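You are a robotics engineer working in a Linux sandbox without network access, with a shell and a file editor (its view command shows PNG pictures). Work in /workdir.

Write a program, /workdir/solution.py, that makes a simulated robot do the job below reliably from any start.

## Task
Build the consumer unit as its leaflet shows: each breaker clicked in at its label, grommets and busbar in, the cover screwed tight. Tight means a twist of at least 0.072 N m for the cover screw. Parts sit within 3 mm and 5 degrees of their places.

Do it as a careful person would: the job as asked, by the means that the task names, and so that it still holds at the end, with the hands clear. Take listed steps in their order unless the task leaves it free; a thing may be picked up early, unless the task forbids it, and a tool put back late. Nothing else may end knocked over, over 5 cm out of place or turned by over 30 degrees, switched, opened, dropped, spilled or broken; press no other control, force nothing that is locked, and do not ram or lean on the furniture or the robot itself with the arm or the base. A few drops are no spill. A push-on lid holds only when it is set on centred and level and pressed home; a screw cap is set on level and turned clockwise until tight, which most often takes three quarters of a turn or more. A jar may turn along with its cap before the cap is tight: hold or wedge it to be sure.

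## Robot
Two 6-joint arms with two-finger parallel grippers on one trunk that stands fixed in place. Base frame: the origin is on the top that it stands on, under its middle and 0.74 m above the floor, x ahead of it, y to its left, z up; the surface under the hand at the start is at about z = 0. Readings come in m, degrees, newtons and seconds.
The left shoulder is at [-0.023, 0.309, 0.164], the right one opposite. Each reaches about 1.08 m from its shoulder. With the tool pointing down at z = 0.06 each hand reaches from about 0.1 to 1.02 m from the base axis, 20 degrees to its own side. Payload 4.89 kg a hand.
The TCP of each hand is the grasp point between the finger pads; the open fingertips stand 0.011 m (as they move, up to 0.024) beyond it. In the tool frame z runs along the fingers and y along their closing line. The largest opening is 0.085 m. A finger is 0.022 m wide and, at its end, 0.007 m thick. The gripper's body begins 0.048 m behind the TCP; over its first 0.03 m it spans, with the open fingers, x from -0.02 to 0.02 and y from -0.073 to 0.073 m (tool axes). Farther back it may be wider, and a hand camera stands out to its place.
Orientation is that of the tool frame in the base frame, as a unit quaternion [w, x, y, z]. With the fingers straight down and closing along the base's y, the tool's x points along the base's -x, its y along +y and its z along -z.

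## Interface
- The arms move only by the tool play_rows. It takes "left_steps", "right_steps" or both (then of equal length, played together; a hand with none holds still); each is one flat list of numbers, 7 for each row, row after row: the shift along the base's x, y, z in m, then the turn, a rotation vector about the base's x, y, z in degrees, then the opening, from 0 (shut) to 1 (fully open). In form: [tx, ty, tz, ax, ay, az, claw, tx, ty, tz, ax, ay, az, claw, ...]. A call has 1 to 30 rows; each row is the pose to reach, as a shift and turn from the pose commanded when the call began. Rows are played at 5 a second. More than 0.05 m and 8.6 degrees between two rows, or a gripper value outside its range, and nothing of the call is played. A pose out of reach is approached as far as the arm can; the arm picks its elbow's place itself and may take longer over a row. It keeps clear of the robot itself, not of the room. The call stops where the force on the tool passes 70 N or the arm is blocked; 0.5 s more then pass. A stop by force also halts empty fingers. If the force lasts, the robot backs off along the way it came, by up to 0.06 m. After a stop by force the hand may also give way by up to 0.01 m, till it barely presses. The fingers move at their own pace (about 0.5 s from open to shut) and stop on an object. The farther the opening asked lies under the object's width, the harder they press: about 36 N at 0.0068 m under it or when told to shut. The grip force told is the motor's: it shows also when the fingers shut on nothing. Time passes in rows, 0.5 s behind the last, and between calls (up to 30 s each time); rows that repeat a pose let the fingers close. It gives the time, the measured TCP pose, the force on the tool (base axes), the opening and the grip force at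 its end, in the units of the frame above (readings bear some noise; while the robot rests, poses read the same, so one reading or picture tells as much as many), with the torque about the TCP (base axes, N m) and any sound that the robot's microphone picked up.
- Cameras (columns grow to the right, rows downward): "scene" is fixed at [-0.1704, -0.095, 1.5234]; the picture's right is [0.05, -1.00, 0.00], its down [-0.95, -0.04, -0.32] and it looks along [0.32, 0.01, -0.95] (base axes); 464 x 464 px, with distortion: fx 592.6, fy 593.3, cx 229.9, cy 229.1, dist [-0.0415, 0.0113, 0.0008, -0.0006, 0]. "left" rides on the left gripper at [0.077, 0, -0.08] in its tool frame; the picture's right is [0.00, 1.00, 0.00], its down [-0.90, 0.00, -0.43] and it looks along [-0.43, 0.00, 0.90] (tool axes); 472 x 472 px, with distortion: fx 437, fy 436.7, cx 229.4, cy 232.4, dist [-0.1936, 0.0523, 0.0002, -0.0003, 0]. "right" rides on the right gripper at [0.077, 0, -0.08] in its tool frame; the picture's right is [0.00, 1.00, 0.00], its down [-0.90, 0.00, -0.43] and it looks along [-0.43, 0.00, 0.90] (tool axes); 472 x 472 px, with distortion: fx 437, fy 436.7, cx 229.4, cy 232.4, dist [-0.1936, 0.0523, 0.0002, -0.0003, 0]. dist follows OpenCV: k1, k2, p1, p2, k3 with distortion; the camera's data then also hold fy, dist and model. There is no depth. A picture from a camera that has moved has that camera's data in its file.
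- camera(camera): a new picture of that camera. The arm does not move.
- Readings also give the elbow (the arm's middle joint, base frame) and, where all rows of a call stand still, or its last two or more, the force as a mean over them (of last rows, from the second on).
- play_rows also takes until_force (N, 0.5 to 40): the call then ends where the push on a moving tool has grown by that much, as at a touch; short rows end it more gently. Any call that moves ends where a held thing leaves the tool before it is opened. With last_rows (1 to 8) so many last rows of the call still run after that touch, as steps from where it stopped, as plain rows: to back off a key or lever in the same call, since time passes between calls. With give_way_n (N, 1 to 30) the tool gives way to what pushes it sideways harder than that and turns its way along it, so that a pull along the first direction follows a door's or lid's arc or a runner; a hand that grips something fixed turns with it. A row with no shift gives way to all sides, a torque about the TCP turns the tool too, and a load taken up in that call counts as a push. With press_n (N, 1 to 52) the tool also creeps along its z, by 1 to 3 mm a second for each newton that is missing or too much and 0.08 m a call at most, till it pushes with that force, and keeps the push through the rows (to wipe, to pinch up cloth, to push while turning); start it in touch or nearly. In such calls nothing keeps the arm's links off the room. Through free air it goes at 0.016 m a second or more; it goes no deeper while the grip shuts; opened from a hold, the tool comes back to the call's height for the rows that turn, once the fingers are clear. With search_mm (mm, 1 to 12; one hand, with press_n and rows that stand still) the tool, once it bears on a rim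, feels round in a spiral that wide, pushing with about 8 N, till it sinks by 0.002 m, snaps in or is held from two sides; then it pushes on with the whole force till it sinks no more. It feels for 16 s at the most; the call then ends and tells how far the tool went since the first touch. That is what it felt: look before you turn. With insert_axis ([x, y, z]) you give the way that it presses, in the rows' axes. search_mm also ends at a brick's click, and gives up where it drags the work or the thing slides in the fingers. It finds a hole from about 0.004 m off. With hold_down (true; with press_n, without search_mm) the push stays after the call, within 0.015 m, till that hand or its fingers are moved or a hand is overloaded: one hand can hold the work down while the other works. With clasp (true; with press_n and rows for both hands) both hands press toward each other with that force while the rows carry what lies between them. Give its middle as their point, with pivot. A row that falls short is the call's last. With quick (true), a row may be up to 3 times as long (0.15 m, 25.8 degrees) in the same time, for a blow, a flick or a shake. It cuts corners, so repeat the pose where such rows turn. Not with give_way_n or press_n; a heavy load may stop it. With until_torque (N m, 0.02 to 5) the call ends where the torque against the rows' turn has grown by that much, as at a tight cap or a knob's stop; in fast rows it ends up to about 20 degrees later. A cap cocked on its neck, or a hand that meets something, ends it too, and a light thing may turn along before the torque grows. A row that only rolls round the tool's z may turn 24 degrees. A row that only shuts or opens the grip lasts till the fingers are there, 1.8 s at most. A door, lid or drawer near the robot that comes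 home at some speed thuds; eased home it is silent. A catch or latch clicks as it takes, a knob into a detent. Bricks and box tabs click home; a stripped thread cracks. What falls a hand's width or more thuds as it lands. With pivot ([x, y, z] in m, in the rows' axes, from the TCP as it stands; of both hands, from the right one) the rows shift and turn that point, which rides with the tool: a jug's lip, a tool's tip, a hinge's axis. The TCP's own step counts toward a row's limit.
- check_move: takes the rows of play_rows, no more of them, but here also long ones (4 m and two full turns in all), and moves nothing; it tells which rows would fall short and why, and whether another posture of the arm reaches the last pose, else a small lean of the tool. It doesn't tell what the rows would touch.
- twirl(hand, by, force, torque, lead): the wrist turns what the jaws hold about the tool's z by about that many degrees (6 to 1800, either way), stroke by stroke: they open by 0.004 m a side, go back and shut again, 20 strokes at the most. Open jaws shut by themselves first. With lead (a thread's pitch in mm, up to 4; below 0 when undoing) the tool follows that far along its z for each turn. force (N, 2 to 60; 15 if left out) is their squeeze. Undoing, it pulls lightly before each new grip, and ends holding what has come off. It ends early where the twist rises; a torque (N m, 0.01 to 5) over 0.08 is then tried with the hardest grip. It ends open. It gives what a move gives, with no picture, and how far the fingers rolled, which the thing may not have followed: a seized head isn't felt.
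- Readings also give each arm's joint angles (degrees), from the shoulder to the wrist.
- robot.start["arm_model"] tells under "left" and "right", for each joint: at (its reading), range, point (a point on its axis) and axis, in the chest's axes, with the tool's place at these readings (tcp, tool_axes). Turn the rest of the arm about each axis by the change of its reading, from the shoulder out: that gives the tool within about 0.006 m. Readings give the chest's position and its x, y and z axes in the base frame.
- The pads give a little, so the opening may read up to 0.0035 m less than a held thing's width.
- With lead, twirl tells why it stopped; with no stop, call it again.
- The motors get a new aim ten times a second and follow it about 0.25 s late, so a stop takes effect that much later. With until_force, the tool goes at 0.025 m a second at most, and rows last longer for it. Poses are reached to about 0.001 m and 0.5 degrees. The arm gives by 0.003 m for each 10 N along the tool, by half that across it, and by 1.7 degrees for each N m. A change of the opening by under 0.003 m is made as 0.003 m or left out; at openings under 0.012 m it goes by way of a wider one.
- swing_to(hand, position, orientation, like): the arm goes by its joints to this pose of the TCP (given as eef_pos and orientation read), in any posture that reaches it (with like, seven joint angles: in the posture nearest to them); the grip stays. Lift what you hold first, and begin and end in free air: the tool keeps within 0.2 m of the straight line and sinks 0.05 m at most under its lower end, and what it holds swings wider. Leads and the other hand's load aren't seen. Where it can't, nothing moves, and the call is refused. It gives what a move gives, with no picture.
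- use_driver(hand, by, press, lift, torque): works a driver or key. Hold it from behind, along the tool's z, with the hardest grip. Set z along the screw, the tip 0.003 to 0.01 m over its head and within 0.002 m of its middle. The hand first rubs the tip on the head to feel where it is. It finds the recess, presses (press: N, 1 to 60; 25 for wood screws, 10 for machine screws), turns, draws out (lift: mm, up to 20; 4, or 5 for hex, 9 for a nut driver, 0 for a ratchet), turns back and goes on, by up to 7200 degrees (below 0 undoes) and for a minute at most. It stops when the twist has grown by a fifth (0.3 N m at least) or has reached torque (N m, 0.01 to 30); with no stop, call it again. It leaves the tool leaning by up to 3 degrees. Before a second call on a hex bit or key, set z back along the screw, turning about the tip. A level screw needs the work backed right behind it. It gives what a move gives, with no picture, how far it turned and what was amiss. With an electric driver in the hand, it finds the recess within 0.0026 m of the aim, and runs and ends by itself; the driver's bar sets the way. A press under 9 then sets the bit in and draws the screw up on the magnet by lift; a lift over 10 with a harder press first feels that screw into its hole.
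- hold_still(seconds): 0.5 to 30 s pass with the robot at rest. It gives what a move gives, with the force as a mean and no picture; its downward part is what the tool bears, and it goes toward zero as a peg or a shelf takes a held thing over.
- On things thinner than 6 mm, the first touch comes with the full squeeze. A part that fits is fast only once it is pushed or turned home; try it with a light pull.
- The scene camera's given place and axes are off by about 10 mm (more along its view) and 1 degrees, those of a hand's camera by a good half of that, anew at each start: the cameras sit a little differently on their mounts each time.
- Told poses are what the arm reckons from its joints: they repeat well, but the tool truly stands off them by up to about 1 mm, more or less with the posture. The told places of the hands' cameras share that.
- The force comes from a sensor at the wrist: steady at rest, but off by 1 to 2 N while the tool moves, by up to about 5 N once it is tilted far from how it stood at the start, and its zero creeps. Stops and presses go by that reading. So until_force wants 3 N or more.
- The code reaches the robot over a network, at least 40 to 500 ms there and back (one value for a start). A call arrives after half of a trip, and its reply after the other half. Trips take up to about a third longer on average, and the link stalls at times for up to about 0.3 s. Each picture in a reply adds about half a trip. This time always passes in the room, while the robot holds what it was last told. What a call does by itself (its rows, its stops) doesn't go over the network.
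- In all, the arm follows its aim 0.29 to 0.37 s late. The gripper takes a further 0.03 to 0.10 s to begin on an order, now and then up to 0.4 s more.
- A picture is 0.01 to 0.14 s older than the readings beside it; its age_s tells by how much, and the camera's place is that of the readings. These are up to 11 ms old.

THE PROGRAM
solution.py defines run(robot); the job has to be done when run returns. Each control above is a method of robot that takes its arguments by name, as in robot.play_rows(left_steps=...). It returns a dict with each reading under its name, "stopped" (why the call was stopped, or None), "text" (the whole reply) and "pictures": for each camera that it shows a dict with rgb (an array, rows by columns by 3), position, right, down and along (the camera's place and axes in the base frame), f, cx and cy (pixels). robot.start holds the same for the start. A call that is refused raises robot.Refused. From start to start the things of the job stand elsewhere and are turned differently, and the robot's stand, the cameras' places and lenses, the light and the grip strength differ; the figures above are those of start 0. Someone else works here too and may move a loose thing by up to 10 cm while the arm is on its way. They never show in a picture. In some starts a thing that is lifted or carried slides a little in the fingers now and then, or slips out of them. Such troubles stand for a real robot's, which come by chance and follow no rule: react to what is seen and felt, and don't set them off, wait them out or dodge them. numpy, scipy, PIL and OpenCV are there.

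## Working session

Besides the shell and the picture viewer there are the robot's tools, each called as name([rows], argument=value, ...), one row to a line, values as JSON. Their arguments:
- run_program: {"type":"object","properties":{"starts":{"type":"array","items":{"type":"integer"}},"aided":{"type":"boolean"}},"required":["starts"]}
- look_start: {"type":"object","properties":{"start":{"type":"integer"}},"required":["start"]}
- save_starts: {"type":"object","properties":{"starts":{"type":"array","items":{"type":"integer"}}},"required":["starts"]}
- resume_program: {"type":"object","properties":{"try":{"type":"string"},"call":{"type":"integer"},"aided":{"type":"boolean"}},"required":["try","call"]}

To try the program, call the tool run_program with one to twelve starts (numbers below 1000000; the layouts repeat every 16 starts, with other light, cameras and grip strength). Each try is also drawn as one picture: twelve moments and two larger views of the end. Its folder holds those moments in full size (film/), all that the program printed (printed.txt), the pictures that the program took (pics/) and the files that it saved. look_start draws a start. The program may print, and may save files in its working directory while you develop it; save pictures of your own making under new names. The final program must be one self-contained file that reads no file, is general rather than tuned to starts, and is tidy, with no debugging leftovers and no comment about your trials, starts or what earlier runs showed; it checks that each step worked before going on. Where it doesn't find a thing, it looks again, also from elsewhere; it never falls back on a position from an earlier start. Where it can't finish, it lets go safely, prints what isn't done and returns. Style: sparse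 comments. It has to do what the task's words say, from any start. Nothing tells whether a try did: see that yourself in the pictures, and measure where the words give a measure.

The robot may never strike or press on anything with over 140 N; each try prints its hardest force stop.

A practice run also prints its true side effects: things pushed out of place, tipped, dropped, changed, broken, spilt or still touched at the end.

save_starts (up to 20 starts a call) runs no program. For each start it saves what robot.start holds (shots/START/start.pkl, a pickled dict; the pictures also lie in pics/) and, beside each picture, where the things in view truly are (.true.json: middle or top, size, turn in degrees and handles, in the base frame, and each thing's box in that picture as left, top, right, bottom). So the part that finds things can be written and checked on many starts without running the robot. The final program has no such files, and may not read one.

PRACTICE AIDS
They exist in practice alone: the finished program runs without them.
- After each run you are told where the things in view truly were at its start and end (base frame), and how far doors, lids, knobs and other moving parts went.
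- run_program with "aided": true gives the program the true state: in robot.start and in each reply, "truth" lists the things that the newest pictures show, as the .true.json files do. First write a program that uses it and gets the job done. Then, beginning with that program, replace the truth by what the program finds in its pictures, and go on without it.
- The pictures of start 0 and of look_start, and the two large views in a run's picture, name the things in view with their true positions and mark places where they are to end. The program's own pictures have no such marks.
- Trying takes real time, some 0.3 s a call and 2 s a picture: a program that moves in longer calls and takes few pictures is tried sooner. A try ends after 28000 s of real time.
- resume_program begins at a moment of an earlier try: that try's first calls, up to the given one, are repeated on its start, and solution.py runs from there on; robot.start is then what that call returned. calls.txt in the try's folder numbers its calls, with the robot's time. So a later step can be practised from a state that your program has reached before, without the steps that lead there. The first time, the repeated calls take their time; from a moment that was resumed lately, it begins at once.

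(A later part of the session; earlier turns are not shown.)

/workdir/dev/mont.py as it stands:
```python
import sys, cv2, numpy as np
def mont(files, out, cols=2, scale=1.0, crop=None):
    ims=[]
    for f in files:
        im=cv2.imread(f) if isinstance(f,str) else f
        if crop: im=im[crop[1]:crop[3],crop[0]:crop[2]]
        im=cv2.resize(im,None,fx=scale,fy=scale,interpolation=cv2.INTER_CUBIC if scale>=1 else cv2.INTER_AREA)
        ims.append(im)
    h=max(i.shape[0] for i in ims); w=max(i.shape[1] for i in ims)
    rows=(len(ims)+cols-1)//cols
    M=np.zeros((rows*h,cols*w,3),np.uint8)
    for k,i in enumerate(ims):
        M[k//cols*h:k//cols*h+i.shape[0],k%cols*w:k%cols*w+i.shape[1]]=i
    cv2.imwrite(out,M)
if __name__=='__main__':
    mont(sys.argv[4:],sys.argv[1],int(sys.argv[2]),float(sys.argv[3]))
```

View /workdir/v/a.png

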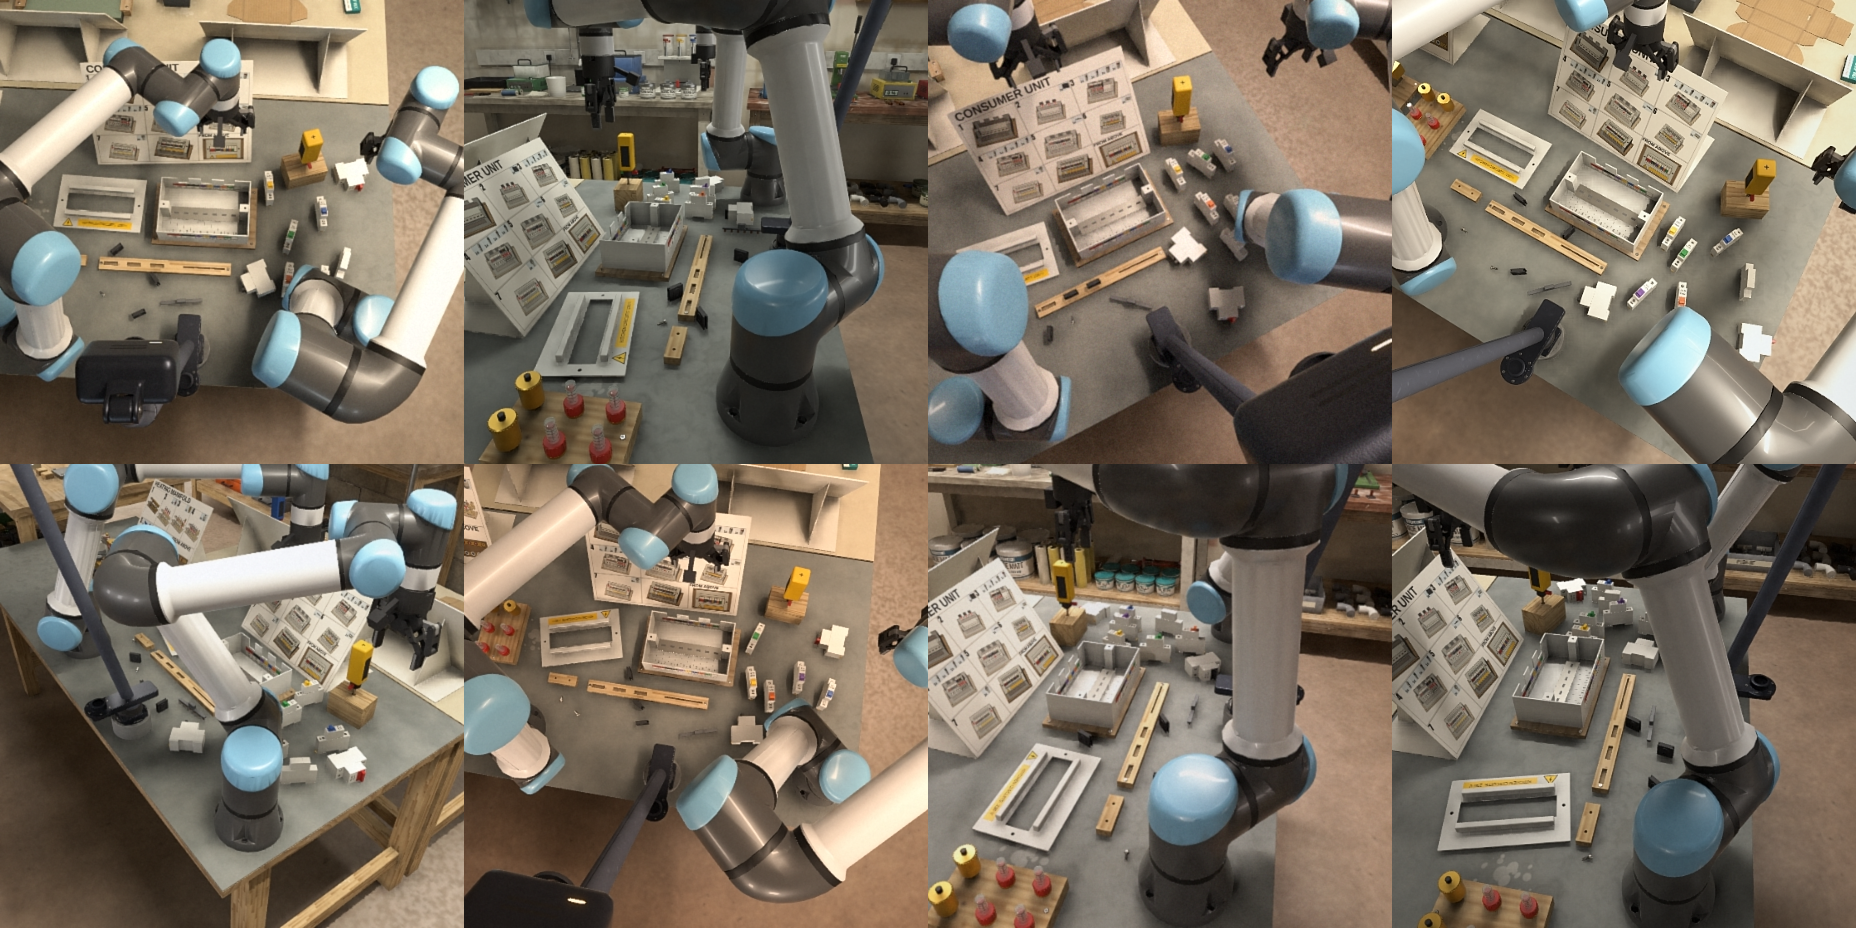

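View /workdir/v/b.png

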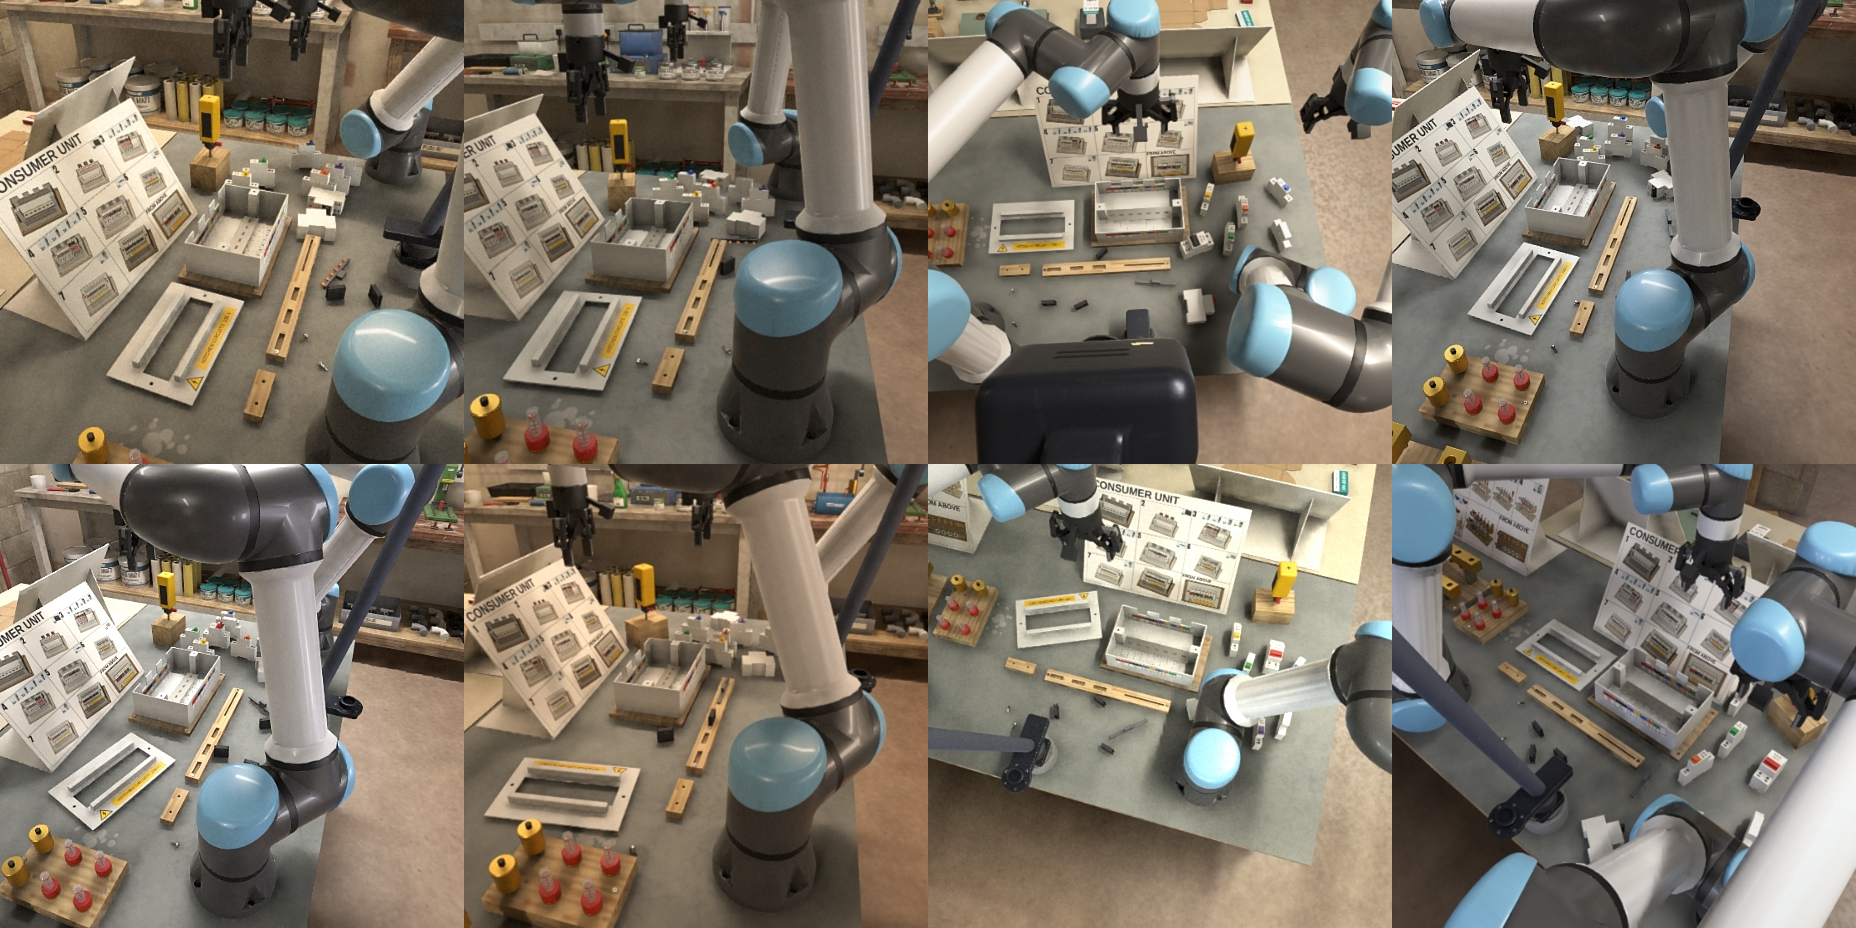

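```bash
cd /workdir; cat > dev/tab.py <<'E'
import json,glob,pickle,collections
T=collections.defaultdict(list)
for s in range(16):
    seen={}
    for f in glob.glob(f'shots/{s}/pics/*.true.json'):
        for t in json.load(open(f))['things']:
            seen[(t['name'],tuple(t.get('centre',t.get('top',[]))))]=t
    for (n,c),t in seen.items():
        T[n].append((s,c,t.get('yaw'),t.get('tilt'),t.get('size'),{k:v for k,v in t.items() if k not in('name','centre','yaw','tilt','size','box','foot_top_z')}))
for n in T:
    print(n, T[n][0][4])
    print('   '+' | '.join(f"{r[0]}: {r[1][0]:.3f},{r[1][1]:.3f},{r[1][2]:.3f} y{r[2]} t{r[3]} {r[5] or ''}" for r in T[n]))
for s in range(16):
    d=pickle.load(open(f'shots/{s}/start.pkl','rb'))
    print(s,d['left_eef_pos'],d['right_eef_pos'],d['left_orientation'],d['right_orientation'],d['chest position'],d['pictures']['left']['rgb'].shape,d['pictures']['left']['f'],d['pictures']['right']['f'])
E
python3 dev/tab.py
```

```text
comb busbar [0.106, 0.009, 0.027]
   0: 0.121,0.030,0.014 y97.0 t0  | 1: 0.121,-0.150,0.014 y-179.0 t0  | 2: 0.132,0.036,0.014 y50.0 t0  | 3: 0.106,0.051,0.014 y134.0 t0  | 4: 0.161,-0.038,0.014 y-83.0 t0  | 5: 0.128,-0.077,0.014 y109.0 t0  | 6: 0.120,-0.012,0.014 y89.0 t0  | 7: 0.136,0.058,0.014 y91.0 t0  | 8: 0.142,0.056,0.005 y-109.0 t90  | 9: 0.182,-0.067,0.005 y8.0 t90  | 10: 0.160,-0.050,0.014 y83.0 t0  | 11: 0.094,-0.014,0.014 y-74.0 t0  | 12: 0.129,-0.042,0.014 y-33.0 t0  | 13: 0.210,-0.021,0.021 y-90.0 t0  | 14: 0.125,-0.204,0.014 y132.0 t0  | 15: 0.187,-0.122,0.014 y-179.0 t0 
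cable grommet [0.034, 0.009, 0.031]
   0: 0.248,0.208,0.015 y-46.0 t0  | 0: 0.084,0.134,0.015 y-62.0 t0  | 0: 0.175,0.102,0.015 y36.0 t0  | 1: 0.179,0.254,0.015 y123.0 t0  | 1: 0.244,0.178,0.015 y-133.0 t0  | 1: 0.115,0.008,0.015 y-24.0 t0  | 2: 0.149,0.242,0.015 y-23.0 t0  | 2: 0.210,0.160,0.023 y-90.0 t0  | 2: 0.210,0.100,0.023 y-90.0 t0  | 3: 0.262,0.238,0.015 y82.0 t0  | 3: 0.102,0.137,0.015 y-57.0 t0  | 3: 0.246,0.083,0.015 y167.0 t0  | 4: 0.145,0.254,0.015 y129.0 t0  | 4: 0.098,0.013,0.015 y-172.0 t0  | 5: 0.129,0.079,0.015 y105.0 t0  | 5: 0.261,0.140,0.015 y22.0 t0  | 5: 0.178,0.100,0.015 y-120.0 t0  | 6: 0.327,0.149,0.015 y155.0 t0  | 6: 0.174,0.061,0.015 y-52.0 t0  | 7: 0.105,0.226,0.015 y-38.0 t0  | 7: 0.097,0.134,0.015 y-11.0 t0  | 7: 0.174,0.071,0.015 y156.0 t0  | 8: 0.067,0.109,0.015 y120.0 t0  | 8: 0.139,0.123,0.015 y-154.0 t0  | 9: 0.175,0.071,0.015 y-124.0 t0  | 10: 0.120,0.230,0.015 y90.0 t0  | 10: 0.110,0.147,0.015 y113.0 t0  | 10: 0.247,0.092,0.015 y-47.0 t0  | 11: 0.147,0.209,0.015 y-80.0 t0  | 12: 0.097,0.177,0.015 y-2.0 t0  | 12: 0.175,0.155,0.015 y-164.0 t0  | 12: 0.101,0.025,0.015 y-148.0 t0  | 13: 0.292,0.170,0.015 y26.0 t0  | 13: 0.210,0.100,0.023 y-90.0 t0  | 14: 0.118,-0.012,0.015 y-158.0 t0  | 14: 0.176,-0.111,0.015 y-113.0 t0  | 14: 0.060,-0.169,0.015 y-105.0 t0  | 15: 0.077,0.110,0.015 y39.0 t0  | 15: 0.131,0.148,0.015 y77.0 t0  | 15: 0.111,0.058,0.015 y-94.0 t0 
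consumer unit cover [0.232, 0.15, 0.025]
   0: 0.376,0.268,0.013 y-92.0 t0  | 1: 0.375,0.305,0.013 y-81.0 t0  | 2: 0.361,0.274,0.013 y-97.0 t0  | 3: 0.362,0.369,0.013 y-89.0 t0  | 4: 0.350,0.300,0.013 y-106.0 t0  | 5: 0.346,0.303,0.013 y106.0 t0  | 6: 0.360,0.301,0.013 y86.0 t0  | 7: 0.370,0.322,0.013 y15.0 t0  | 8: 0.376,0.305,0.013 y-92.0 t0  | 9: 0.378,0.325,0.013 y-85.0 t0  | 10: 0.341,0.286,0.013 y-90.0 t0  | 11: 0.362,0.267,0.013 y-96.0 t0  | 12: 0.373,0.295,0.013 y-108.0 t0  | 13: 0.415,0.359,0.013 y7.0 t0  | 14: 0.378,0.077,0.013 y113.0 t0  | 15: 0.355,0.270,0.013 y-90.0 t0 
main switch [0.036, 0.082, 0.081]
   0: 0.485,-0.407,0.018 y166.0 t90  | 1: 0.234,-0.488,0.018 y-167.0 t90  | 2: 0.020,-0.166,0.018 y127.0 t90  | 3: 0.228,-0.435,0.018 y-102.0 t90  | 4: 0.347,-0.442,0.018 y-132.0 t90  | 5: 0.446,-0.407,0.018 y55.0 t90  | 6: 0.508,-0.409,0.018 y-46.0 t90  | 7: 0.443,-0.439,0.018 y93.0 t90  | 8: 0.214,-0.086,0.018 y-108.0 t90  | 9: 0.295,-0.410,0.018 y44.0 t90  | 10: 0.090,-0.161,0.018 y-116.0 t90  | 11: 0.482,-0.426,0.018 y27.0 t90  | 12: 0.359,-0.318,0.041 y-87.0 t0  | 13: 0.283,-0.449,0.018 y-133.0 t90  | 14: 0.414,-0.521,0.041 y-89.0 t0  | 15: 0.359,-0.322,0.041 y-94.0 t0 
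earth leakage breaker [0.036, 0.082, 0.081]
   0: 0.183,-0.152,0.018 y86.0 t90  | 1: 0.133,-0.244,0.018 y-26.0 t90  | 2: 0.189,-0.136,0.018 y76.0 t90  | 3: 0.135,-0.060,0.018 y73.0 t90  | 4: 0.092,-0.128,0.018 y18.0 t90  | 5: 0.159,-0.204,0.018 y-20.0 t90  | 6: 0.117,-0.177,0.018 y95.0 t90  | 7: 0.192,-0.180,0.018 y-128.0 t90  | 8: 0.208,-0.171,0.018 y128.0 t90  | 9: 0.158,-0.141,0.018 y-133.0 t90  | 10: 0.252,-0.164,0.041 y-163.0 t0  | 11: 0.142,-0.157,0.018 y19.0 t90  | 12: 0.150,-0.212,0.018 y172.0 t90  | 13: 0.151,-0.184,0.018 y-108.0 t90  | 14: 0.216,-0.383,0.018 y176.0 t90  | 15: 0.031,-0.141,0.018 y-66.0 t90 
oven breaker [0.018, 0.082, 0.081]
   0: 0.184,-0.325,0.041 y-94.0 t0  | 1: 0.250,-0.308,0.041 y-95.0 t0  | 2: 0.223,-0.306,0.041 y-87.0 t0  | 3: 0.200,-0.149,0.041 y-107.0 t0  | 5: 0.321,-0.326,0.041 y-88.0 t0  | 6: 0.377,-0.308,0.041 y-97.0 t0  | 7: 0.281,-0.316,0.041 y-68.0 t0  | 8: 0.203,-0.263,0.041 y-91.0 t0  | 9: 0.144,-0.228,0.041 y-75.0 t0  | 11: 0.306,-0.311,0.041 y-82.0 t0  | 12: 0.183,-0.326,0.041 y-97.0 t0  | 13: 0.228,-0.316,0.041 y-82.0 t0  | 14: 0.203,-0.524,0.041 y-82.0 t0  | 15: 0.143,-0.272,0.041 y-69.0 t0 
hob breaker [0.018, 0.082, 0.081]
   0: 0.436,-0.180,0.041 y-83.0 t0  | 1: 0.348,-0.188,0.041 y-95.0 t0  | 2: 0.383,-0.212,0.041 y-89.0 t0  | 3: 0.369,-0.144,0.041 y-95.0 t0  | 4: 0.440,-0.195,0.041 y-103.0 t0  | 5: 0.285,-0.198,0.041 y-77.0 t0  | 6: 0.366,-0.209,0.041 y-107.0 t0  | 7: 0.351,-0.183,0.041 y-98.0 t0  | 8: 0.411,-0.154,0.041 y-85.0 t0  | 9: 0.299,-0.155,0.041 y-84.0 t0  | 10: 0.387,-0.206,0.041 y-110.0 t0  | 11: 0.361,-0.208,0.041 y-70.0 t0  | 12: 0.369,-0.203,0.041 y-87.0 t0  | 13: 0.257,-0.184,0.041 y-102.0 t0  | 14: 0.438,-0.411,0.041 y-84.0 t0  | 15: 0.495,-0.175,0.041 y-89.0 t0 
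socket breaker [0.018, 0.082, 0.081]
   0: 0.371,-0.320,0.041 y-82.0 t0  | 1: 0.386,-0.424,0.041 y-72.0 t0  | 2: 0.376,-0.358,0.041 y-86.0 t0  | 3: 0.413,-0.270,0.041 y-114.0 t0  | 4: 0.366,-0.362,0.041 y-111.0 t0  | 5: 0.286,-0.407,0.041 y-103.0 t0  | 6: 0.379,-0.360,0.041 y-96.0 t0  | 7: 0.337,-0.416,0.041 y-97.0 t0  | 8: 0.294,-0.364,0.041 y-66.0 t0  | 9: 0.348,-0.307,0.041 y-100.0 t0  | 10: 0.396,-0.415,0.041 y-59.0 t0  | 11: 0.328,-0.422,0.041 y-95.0 t0  | 12: 0.355,-0.419,0.041 y-91.0 t0  | 13: 0.353,-0.312,0.041 y-103.0 t0  | 14: 0.388,-0.582,0.041 y-112.0 t0  | 15: 0.255,-0.414,0.041 y-81.0 t0 
fan breaker [0.018, 0.082, 0.081]
   0: 0.188,-0.236,0.041 y-96.0 t0  | 1: 0.251,-0.236,0.041 y-92.0 t0  | 2: 0.261,-0.240,0.041 y-82.0 t0  | 3: 0.229,-0.235,0.041 y-69.0 t0  | 4: 0.219,-0.307,0.041 y-93.0 t0  | 5: 0.256,-0.252,0.041 y-80.0 t0  | 6: 0.175,-0.275,0.041 y-84.0 t0  | 7: 0.176,-0.282,0.041 y-100.0 t0  | 8: 0.233,-0.223,0.041 y-98.0 t0  | 9: 0.267,-0.227,0.041 y-111.0 t0  | 10: 0.342,-0.299,0.041 y-92.0 t0  | 11: 0.186,-0.273,0.041 y-108.0 t0  | 12: 0.253,-0.274,0.041 y-96.0 t0  | 13: 0.258,-0.228,0.041 y-89.0 t0  | 15: 0.269,-0.196,0.041 y-106.0 t0 
lighting breaker [0.018, 0.082, 0.081]
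   0: 0.303,-0.240,0.041 y-104.0 t0  | 1: 0.380,-0.294,0.041 y-63.0 t0  | 2: 0.381,-0.290,0.041 y-66.0 t0  | 3: 0.332,-0.192,0.041 y-98.0 t0  | 4: 0.336,-0.225,0.041 y-94.0 t0  | 5: 0.415,-0.193,0.041 y-108.0 t0  | 6: 0.259,-0.211,0.041 y-85.0 t0  | 7: 0.348,-0.244,0.041 y-94.0 t0  | 8: 0.389,-0.230,0.041 y-78.0 t0  | 9: 0.387,-0.253,0.041 y-68.0 t0  | 10: 0.266,-0.253,0.041 y-101.0 t0  | 11: 0.392,-0.271,0.041 y-89.0 t0  | 12: 0.422,-0.264,0.041 y-89.0 t0  | 13: 0.359,-0.204,0.041 y-96.0 t0  | 14: 0.362,-0.460,0.041 y-96.0 t0  | 15: 0.381,-0.220,0.041 y-94.0 t0 
blanking piece [0.018, 0.082, 0.072]
   0: 0.235,-0.376,0.036 y-106.0 t0  | 1: 0.260,-0.388,0.036 y-67.0 t0  | 2: 0.146,-0.256,0.036 y-80.0 t0  | 3: 0.348,-0.353,0.036 y-69.0 t0  | 4: 0.227,-0.392,0.036 y-123.0 t0  | 5: 0.190,-0.322,0.036 y-114.0 t0  | 6: 0.255,-0.369,0.036 y-103.0 t0  | 7: 0.306,-0.369,0.036 y-91.0 t0  | 8: 0.180,-0.316,0.036 y-85.0 t0  | 9: 0.189,-0.300,0.036 y-96.0 t0  | 10: 0.266,-0.397,0.036 y-78.0 t0  | 11: 0.186,-0.333,0.036 y-109.0 t0  | 12: 0.336,-0.382,0.036 y-89.0 t0  | 13: 0.124,-0.291,0.036 y-121.0 t0  | 14: 0.246,-0.582,0.036 y-92.0 t0  | 15: 0.213,-0.360,0.036 y-81.0 t0 
electric cross screwdriver [0.042, 0.042, 0.134]
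   0: 0.492,-0.271,0.159 y-72.0 t0  | 1: 0.482,-0.302,0.159 y-85.0 t0  | 2: 0.504,-0.285,0.159 y-108.0 t0  | 3: 0.532,-0.260,0.159 y-65.0 t0  | 4: 0.502,-0.294,0.159 y-80.0 t0  | 5: 0.522,-0.266,0.159 y-94.0 t0  | 6: 0.531,-0.278,0.159 y-89.0 t0  | 7: 0.482,-0.281,0.159 y-107.0 t0  | 8: 0.515,-0.219,0.159 y-91.0 t0  | 9: 0.508,-0.230,0.159 y-71.0 t0  | 10: 0.482,-0.290,0.159 y-84.0 t0  | 11: 0.491,-0.283,0.159 y-101.0 t0  | 12: 0.523,-0.306,0.159 y-94.0 t0  | 13: 0.490,-0.275,0.159 y-123.0 t0  | 15: 0.517,-0.307,0.159 y-112.0 t0 
consumer unit leaflet [0.42, 0.193, 0.265]
   0: 0.600,0.086,0.133 y-86.0 t0  | 2: 0.579,0.022,0.133 y-90.0 t0  | 3: 0.593,0.100,0.133 y-95.0 t0  | 4: 0.614,0.016,0.133 y-92.0 t0  | 5: 0.570,0.082,0.133 y-88.0 t0  | 9: 0.602,0.105,0.133 y-88.0 t0  | 10: 0.561,0.027,0.133 y-89.0 t0  | 11: 0.610,0.075,0.133 y-93.0 t0  | 13: 0.614,0.015,0.133 y-90.0 t0  | 14: 0.612,-0.160,0.133 y-89.0 t0  | 15: 0.564,0.064,0.133 y-91.0 t0 
way bar (green end pushed in: it drives in; red: o None
   0: 0.488,-0.273,0.108 yNone tNone {'moves': 'slides', 'axis': [-0.95, -0.31, -0.01], 'now': 0.005, 'shut_open': [-0.005, 0.005]} | 1: 0.478,-0.302,0.108 yNone tNone {'moves': 'slides', 'axis': [-1.0, -0.08, -0.01], 'now': 0.005, 'shut_open': [-0.005, 0.005]} | 2: 0.500,-0.283,0.108 yNone tNone {'moves': 'slides', 'axis': [-0.95, 0.31, -0.01], 'now': 0.005, 'shut_open': [-0.005, 0.005]} | 3: 0.528,-0.262,0.108 yNone tNone {'moves': 'slides', 'axis': [-0.91, -0.42, -0.01], 'now': 0.005, 'shut_open': [-0.005, 0.005]} | 4: 0.498,-0.294,0.108 yNone tNone {'moves': 'slides', 'axis': [-0.99, -0.17, -0.01], 'now': 0.005, 'shut_open': [-0.005, 0.005]} | 5: 0.518,-0.266,0.108 yNone tNone {'moves': 'slides', 'axis': [-1.0, 0.08, -0.01], 'now': 0.005, 'shut_open': [-0.005, 0.005]} |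 6: 0.526,-0.278,0.108 yNone tNone {'moves': 'slides', 'axis': [-1.0, -0.01, -0.01], 'now': 0.005, 'shut_open': [-0.005, 0.005]} | 7: 0.478,-0.280,0.108 yNone tNone {'moves': 'slides', 'axis': [-0.96, 0.29, -0.01], 'now': 0.005, 'shut_open': [-0.005, 0.005]} | 8: 0.510,-0.219,0.108 yNone tNone {'moves': 'slides', 'axis': [-1.0, 0.02, -0.01], 'now': 0.005, 'shut_open': [-0.005, 0.005]} | 9: 0.503,-0.231,0.108 yNone tNone {'moves': 'slides', 'axis': [-0.95, -0.32, -0.01], 'now': 0.005, 'shut_open': [-0.005, 0.005]} | 10: 0.478,-0.291,0.108 yNone tNone {'moves': 'slides', 'axis': [-0.99, -0.1, -0.01], 'now': 0.005, 'shut_open': [-0.005, 0.005]} | 11: 0.487,-0.282,0.108 yNone tNone {'moves': 'slides', 'axis': [-0.98, 0.19, -0.01], 'now': 0.005, 'shut_open': [-0.005, 0.005]} | 12: 0.519,-0.305,0.108 yNone tNone {'moves': 'slides', 'axis': [-1.0, 0.07, -0.01], 'now': 0.005, 'shut_open': [-0.005, 0.005]} | 13: 0.486,-0.273,0.108 yNone tNone {'moves': 'slides', 'axis': [-0.84, 0.54, -0.01], 'now': 0.005, 'shut_open': [-0.005, 0.005]} | 15: 0.513,-0.305,0.108 yNone tNone {'moves': 'slides', 'axis': [-0.93, 0.37, -0.01], 'now': 0.005, 'shut_open': [-0.005, 0.005]}
cover screw [0.009, 0.009, 0.018]
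   1: 0.254,0.265,0.003 y82.0 t80  | 6: 0.164,0.397,0.003 y156.0 t80  | 7: 0.203,0.388,0.004 y22.0 t79  | 8: 0.132,0.289,0.004 y148.0 t79  | 8: 0.175,0.241,0.004 y69.0 t79  | 9: 0.259,0.364,0.004 y175.0 t79  | 9: 0.142,0.307,0.003 y-107.0 t80  | 11: 0.245,0.405,0.003 y84.0 t80  | 12: 0.182,0.401,0.003 y50.0 t80  | 13: 0.254,0.447,0.004 y133.0 t79 
electric cross screwdriver shaft None
   4: 0.503,-0.293,0.055 yNone tNone {'moves': 'turns', 'axis': [-0.01, 0.0, 1.0], 'pivot': [0.503, -0.293, 0.006], 'now': 0.0, 'shut_open': [0.0, 360.0]} | 6: 0.532,-0.278,0.055 yNone tNone {'moves': 'turns', 'axis': [-0.01, 0.0, 1.0], 'pivot': [0.532, -0.278, 0.006], 'now': 0.0, 'shut_open': [0.0, 360.0]} | 10: 0.483,-0.290,0.055 yNone tNone {'moves': 'turns', 'axis': [-0.01, 0.0, 1.0], 'pivot': [0.483, -0.29, 0.006], 'now': 0.0, 'shut_open': [0.0, 360.0]} | 11: 0.492,-0.283,0.055 yNone tNone {'moves': 'turns', 'axis': [-0.01, 0.0, 1.0], 'pivot': [0.492, -0.283, 0.006], 'now': 0.0, 'shut_open': [0.0, 360.0]}
tool block [0.105, 0.07, 0.07]
   4: 0.503,-0.293,0.035 y-80.0 t0 
0 [0.4714, -0.0541, 0.279] [0.3761, -0.4169, 0.3665] [0.0, 0.001, 1.0, 0.001] [0.0, 0.002, 1.0, 0.0] [0.0001, -0.0, 0.164] (472, 472, 3) 437.0 437.0
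1 [0.4665, -0.0903, 0.3058] [0.3009, -0.7734, 0.3112] [0.002, 0.003, 1.0, -0.001] [0.0, -0.001, 1.0, 0.0] [0.0, 0.0002, 0.1642] (472, 472, 3) 437.0 437.0
2 [0.5603, 0.0261, 0.3627] [0.3938, -0.4849, 0.3042] [0.0, 0.0, 1.0, 0.0] [-0.002, 0.0, 1.0, 0.0] [0.0, 0.0001, 0.164] (472, 472, 3) 437.0 437.0
3 [0.5569, 0.0624, 0.3261] [0.5115, -0.3992, 0.3067] [0.0, 0.0, 1.0, -0.001] [0.0, -0.001, 1.0, -0.001] [0.0002, -0.0, 0.164] (472, 472, 3) 437.0 437.0
4 [0.4662, -0.0887, 0.3299] [0.3454, -0.4902, 0.3762] [0.0, 0.0, 1.0, 0.0] [0.0, 0.0, 1.0, 0.0] [-0.0001, 0.0001, 0.1641] (472, 472, 3) 437.0 437.0
5 [0.4746, -0.016, 0.2886] [0.3121, -0.4672, 0.3703] [0.001, 0.001, 1.0, 0.0] [0.0, -0.001, 1.0, -0.002] [0.0, -0.0001, 0.1639] (472, 472, 3) 437.0 437.0
6 [0.3854, -0.0491, 0.3524] [0.3754, -0.4175, 0.3425] [0.0, -0.001, 1.0, -0.001] [-0.001, 0.0, 1.0, 0.0] [0.0, 0.0, 0.164] (472, 472, 3) 437.0 437.0
7 [0.5592, -0.049, 0.3283] [0.3861, -0.4061, 0.3084] [0.0, -0.001, 1.0, 0.0] [0.0, -0.001, 1.0, 0.0] [-0.0001, -0.0001, 0.1638] (472, 472, 3) 437.0 437.0
8 [0.3881, -0.0214, 0.3685] [0.3488, -0.4393, 0.2858] [0.0, -0.001, 1.0, 0.0] [-0.002, -0.002, 1.0, 0.0] [0.0001, 0.0, 0.1637] (472, 472, 3) 437.0 437.0
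9 [0.4749, -0.0066, 0.2893] [0.4535, -0.6325, 0.3443] [0.0, 0.0, 1.0, -0.001] [0.0, 0.001, 1.0, -0.001] [-0.0001, -0.0001, 0.164] (472, 472, 3) 437.0 437.0
10 [0.3871, -0.0297, 0.378] [0.372, -0.4202, 0.3807] [0.0, 0.0, 1.0, 0.0] [-0.001, -0.004, 1.0, -0.001] [-0.0, -0.0001, 0.1639] (472, 472, 3) 437.0 437.0
11 [0.4753, -0.0139, 0.2757] [0.324, -0.4588, 0.2882] [0.0, -0.002, 1.0, 0.0] [0.001, -0.001, 1.0, -0.002] [0.0001, 0.0001, 0.1639] (472, 472, 3) 437.0 437.0
12 [0.4677, -0.0825, 0.3454] [0.3637, -0.4273, 0.3311] [0.001, -0.001, 1.0, 0.0] [0.0, 0.0, 1.0, 0.0] [0.0001, -0.0, 0.1641] (472, 472, 3) 437.0 437.0
13 [0.5584, -0.0559, 0.306] [0.3366, -0.3346, 0.2935] [0.001, -0.001, 1.0, 0.0] [0.0, 0.0, 1.0, 0.0] [-0.0, 0.0001, 0.1639] (472, 472, 3) 437.0 437.0
14 [0.384, -0.0583, 0.3682] [0.2088, -1.1369, 0.3395] [0.001, 0.0, 1.0, 0.0] [0.0, 0.0, 1.0, 0.0] [-0.0001, 0.0001, 0.1642] (472, 472, 3) 437.0 437.0
15 [0.4724, -0.0444, 0.2923] [0.2605, -0.2878, 0.3385] [0.0, 0.0, 1.0, 0.0] [0.001, -0.001, 1.0, 0.0] [-0.0, -0.0, 0.164] (472, 472, 3) 437.0 437.0
```

look_start(start=5)

```text
clock: 0.0
left_eef_pos: [0.4746, -0.016, 0.2886]
left_orientation: [0.001, 0.001, 1.0, 0.0]
left_ft_force: [0.0, 0.0, 0.0]
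left_moment: [0.0, 0.0, 0.0]
left_finger_gap: 0.0851
left_gripper_force: 0.0
left_joint angles: [33.6, 13.2, 0.0, 83.7, 96.9, 90.1, 33.5]
left_elbow: [0.1371, 0.36, 0.5779]
right_eef_pos: [0.3121, -0.4672, 0.3703]
right_orientation: [0.0, -0.001, 1.0, -0.002]
right_ft_force: [0.0, 0.0, 0.0]
right_moment: [0.0, 0.0, 0.0]
right_finger_gap: 0.0851
right_gripper_force: 0.1
right_joint angles: [-42.0, -37.4, 0.0, 111.0, 73.8, 90.1, -42.1]
right_elbow: [-0.1271, -0.242, 0.502]
chest position: [0.0, -0.0001, 0.1639]
chest axes: [[1.0, 0.0004, 0.0], [-0.0004, 1.0, 0.0], [0.0, 0.0, 1.0]]
pictures: runs/002_start5/pics/000_scene.png, runs/002_start5/pics/000_right.png, runs/002_start5/pics/000_left.png
```

```bash
cd /workdir; python3 dev/mont.py v/a.png 3 1.4 runs/002_start5/pics/000_{scene,right,left}.png; python3 dev/mont.py v/b.png 4 1 shots/{2,6,8,10}/pics/000_left.png shots/{2,6,8,10}/pics/000_right.png
```

```text
(no output)
```

View /workdir/v/a.png

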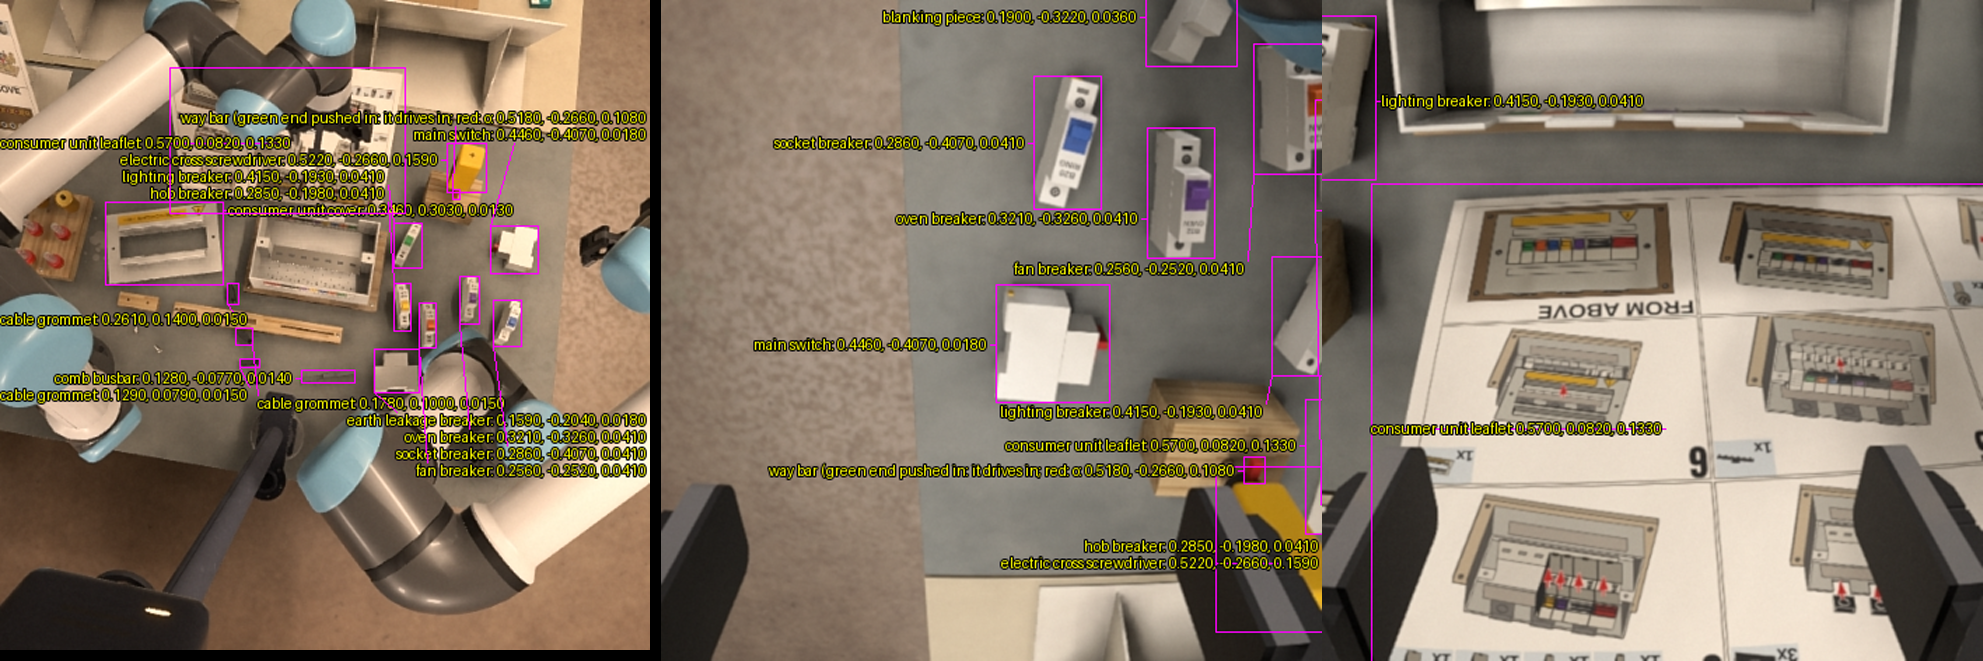

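View /workdir/v/b.png

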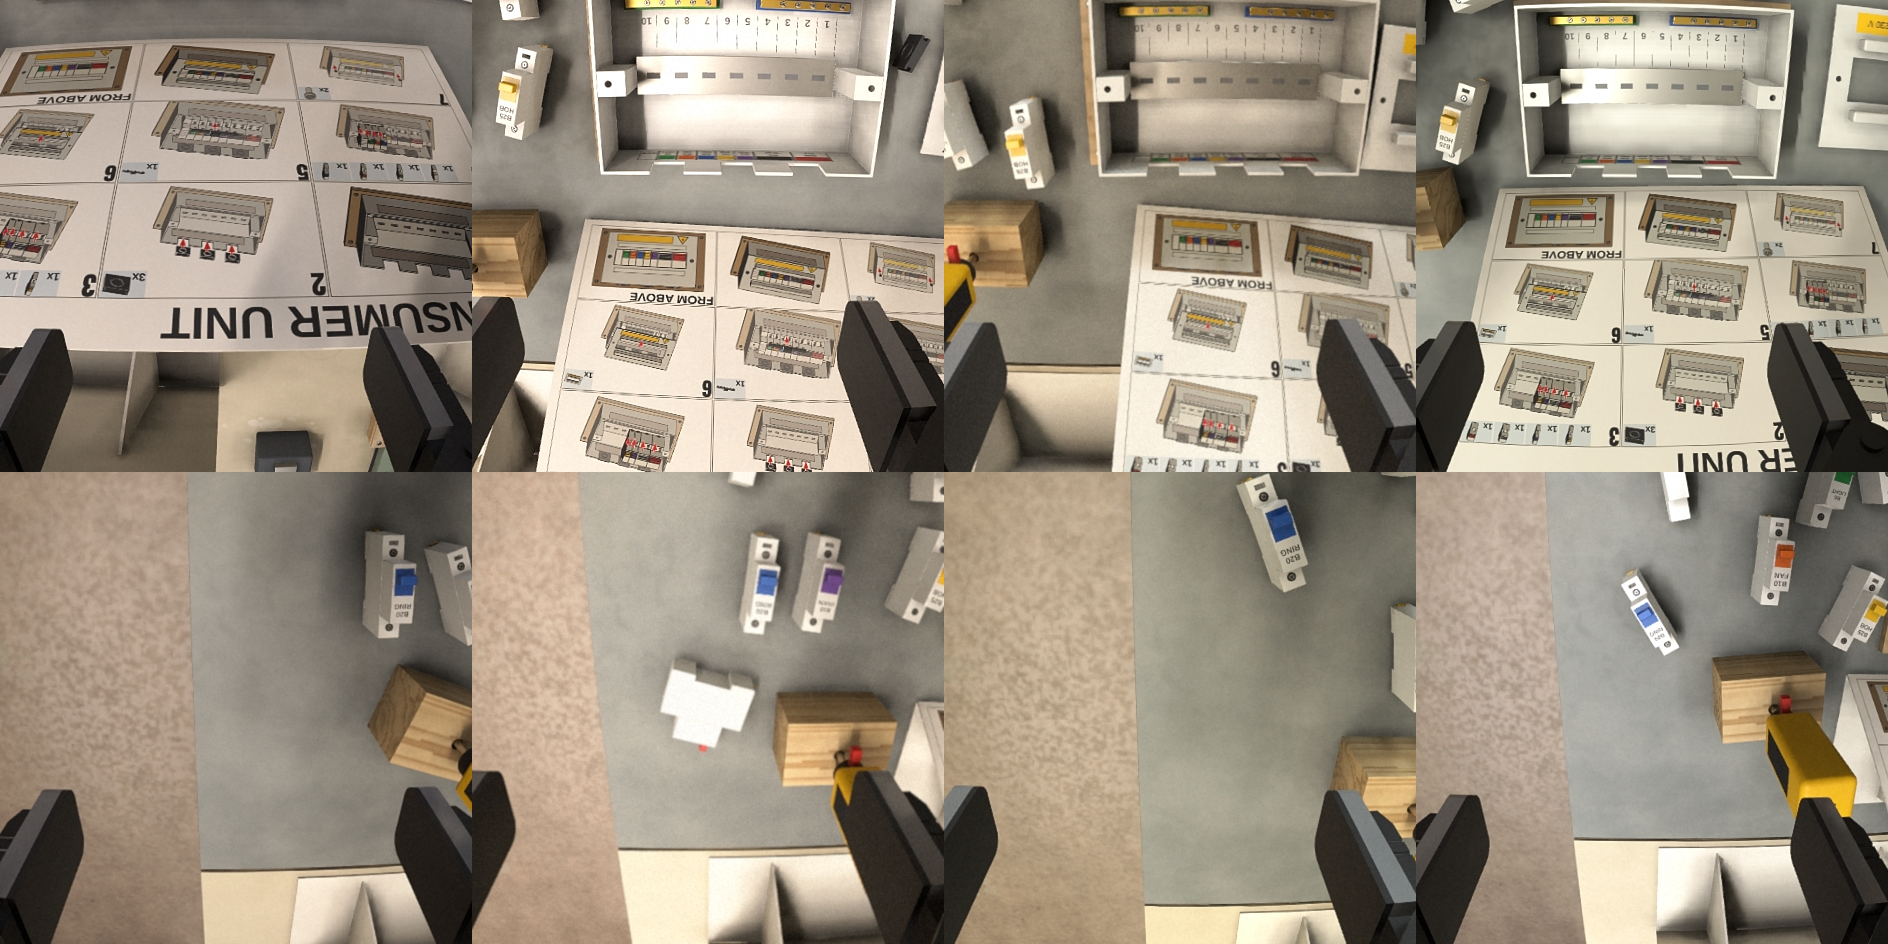

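```bash
cd /workdir; cat > dev/x0.py <<'E'
import numpy as np, pickle, os, time
from scipy.spatial.transform import Rotation as Rot

def rz(d): return Rot.from_euler('z', d, degrees=True).as_matrix()
def ry(d): return Rot.from_euler('y', d, degrees=True).as_matrix()
def rx(d): return Rot.from_euler('x', d, degrees=True).as_matrix()
DOWN = np.diag([-1.0, 1.0, -1.0])
def qmat(q): return Rot.from_quat([q[1], q[2], q[3], q[0]]).as_matrix()

class X:
    def __init__(s, robot):
        s.r = robot; s.last = robot.start; s.n = 0
        s.cmd = {h: [np.array(s.last[h+'_eef_pos']), qmat(s.last[h+'_orientation']), min(1.0, s.last[h+'_finger_gap']/0.085)] for h in ('left','right')}
    def move(s, h, p=None, R=None, g=None, v=0.04, w=8.0, hold=1, verbose=False, **kw):
        p0, R0, g0 = s.cmd[h]
        p = p0 if p is None else np.array(p, float); R = R0 if R is None else R; g = g0 if g is None else g
        rv = Rot.from_matrix(R @ R0.T).as_rotvec(degrees=True)
        n = max(1, int(np.ceil(max(np.linalg.norm(p-p0)/v, np.linalg.norm(rv)/w))))
        k = 0
        while k < n:
            m = min(n-k, 28)
            rows = [list((p-p0)*(i+1)/n) + list(rv*(i+1)/n) + [g] for i in range(m)]
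            k += m
            if k == n: rows += [rows[-1]]*hold
            s.last = s.r.play_rows(**{h+'_steps': [float(x) for r in rows for x in r]}, **kw)
            if verbose: print(s.last['text'])
            if s.last['stopped']:
                print('STOPPED', s.last['stopped'])
                s.cmd[h] = [np.array(s.last[h+'_eef_pos']), qmat(s.last[h+'_orientation']), g]
                return s.last
        s.cmd[h] = [p, R, g]
        e = np.array(s.last[h+'_eef_pos'])-p
        if np.linalg.norm(e) > 0.002: print('off', h, p, e)
        return s.last
    def shot(s, h, name=None):
        r = s.r.camera(camera=h)
        pickle.dump({k: v for k, v in r.items()}, open('shot_%s.pkl' % (name or '%03d' % s.n), 'wb'))
        s.n += 1
        return r
    def look(s, h, cam, yaw, pitch, name=None):
        """camera at cam; pitch = lean of the view from straight down, toward yaw"""
        R = rz(yaw) @ ry(-(pitch-25.5)) @ DOWN
        s.move(h, np.array(cam) - R @ [0.077, 0, -0.08], R)
        return s.shot(h, name)
E
cat > dev/e1.py <<'E'
def run(robot):
    print(os.getcwd(), os.listdir('.'), [a for a in dir(robot) if not a.startswith('__')])
    x = X(robot)
    print(robot.start.get('truth'))
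    r = x.move('left', [0.35, 0.08, 0.35], DOWN, verbose=True)
    print(r.keys(), r['pictures'].keys())
    r = x.look('left', [0.30, 0.07, 0.36], 4, 54)
    print(r['text'], r.keys())
    for c in ([0.44,0.17,0.31],[0.44,0.0,0.31],[0.40,0.0,0.24],[0.40,0.17,0.24]):
        x.look('left', c, 4, 50)
    r = x.look('left', [0.36, 0.0, 0.30], 0, 0)
    print(r.get('truth'))
    x.look('left', [0.25, 0.0, 0.22], 0, 35)
    x.look('left', [0.36, 0.26, 0.30], 0, 0)
    x.look('left', [0.20, 0.2, 0.30], -90, 0)
    x.look('left', [0.20, 0.0, 0.30], -90, 0)
    x.shot('scene')
E
cat dev/x0.py dev/e1.py > solution.py
```

```text
(no output)
```

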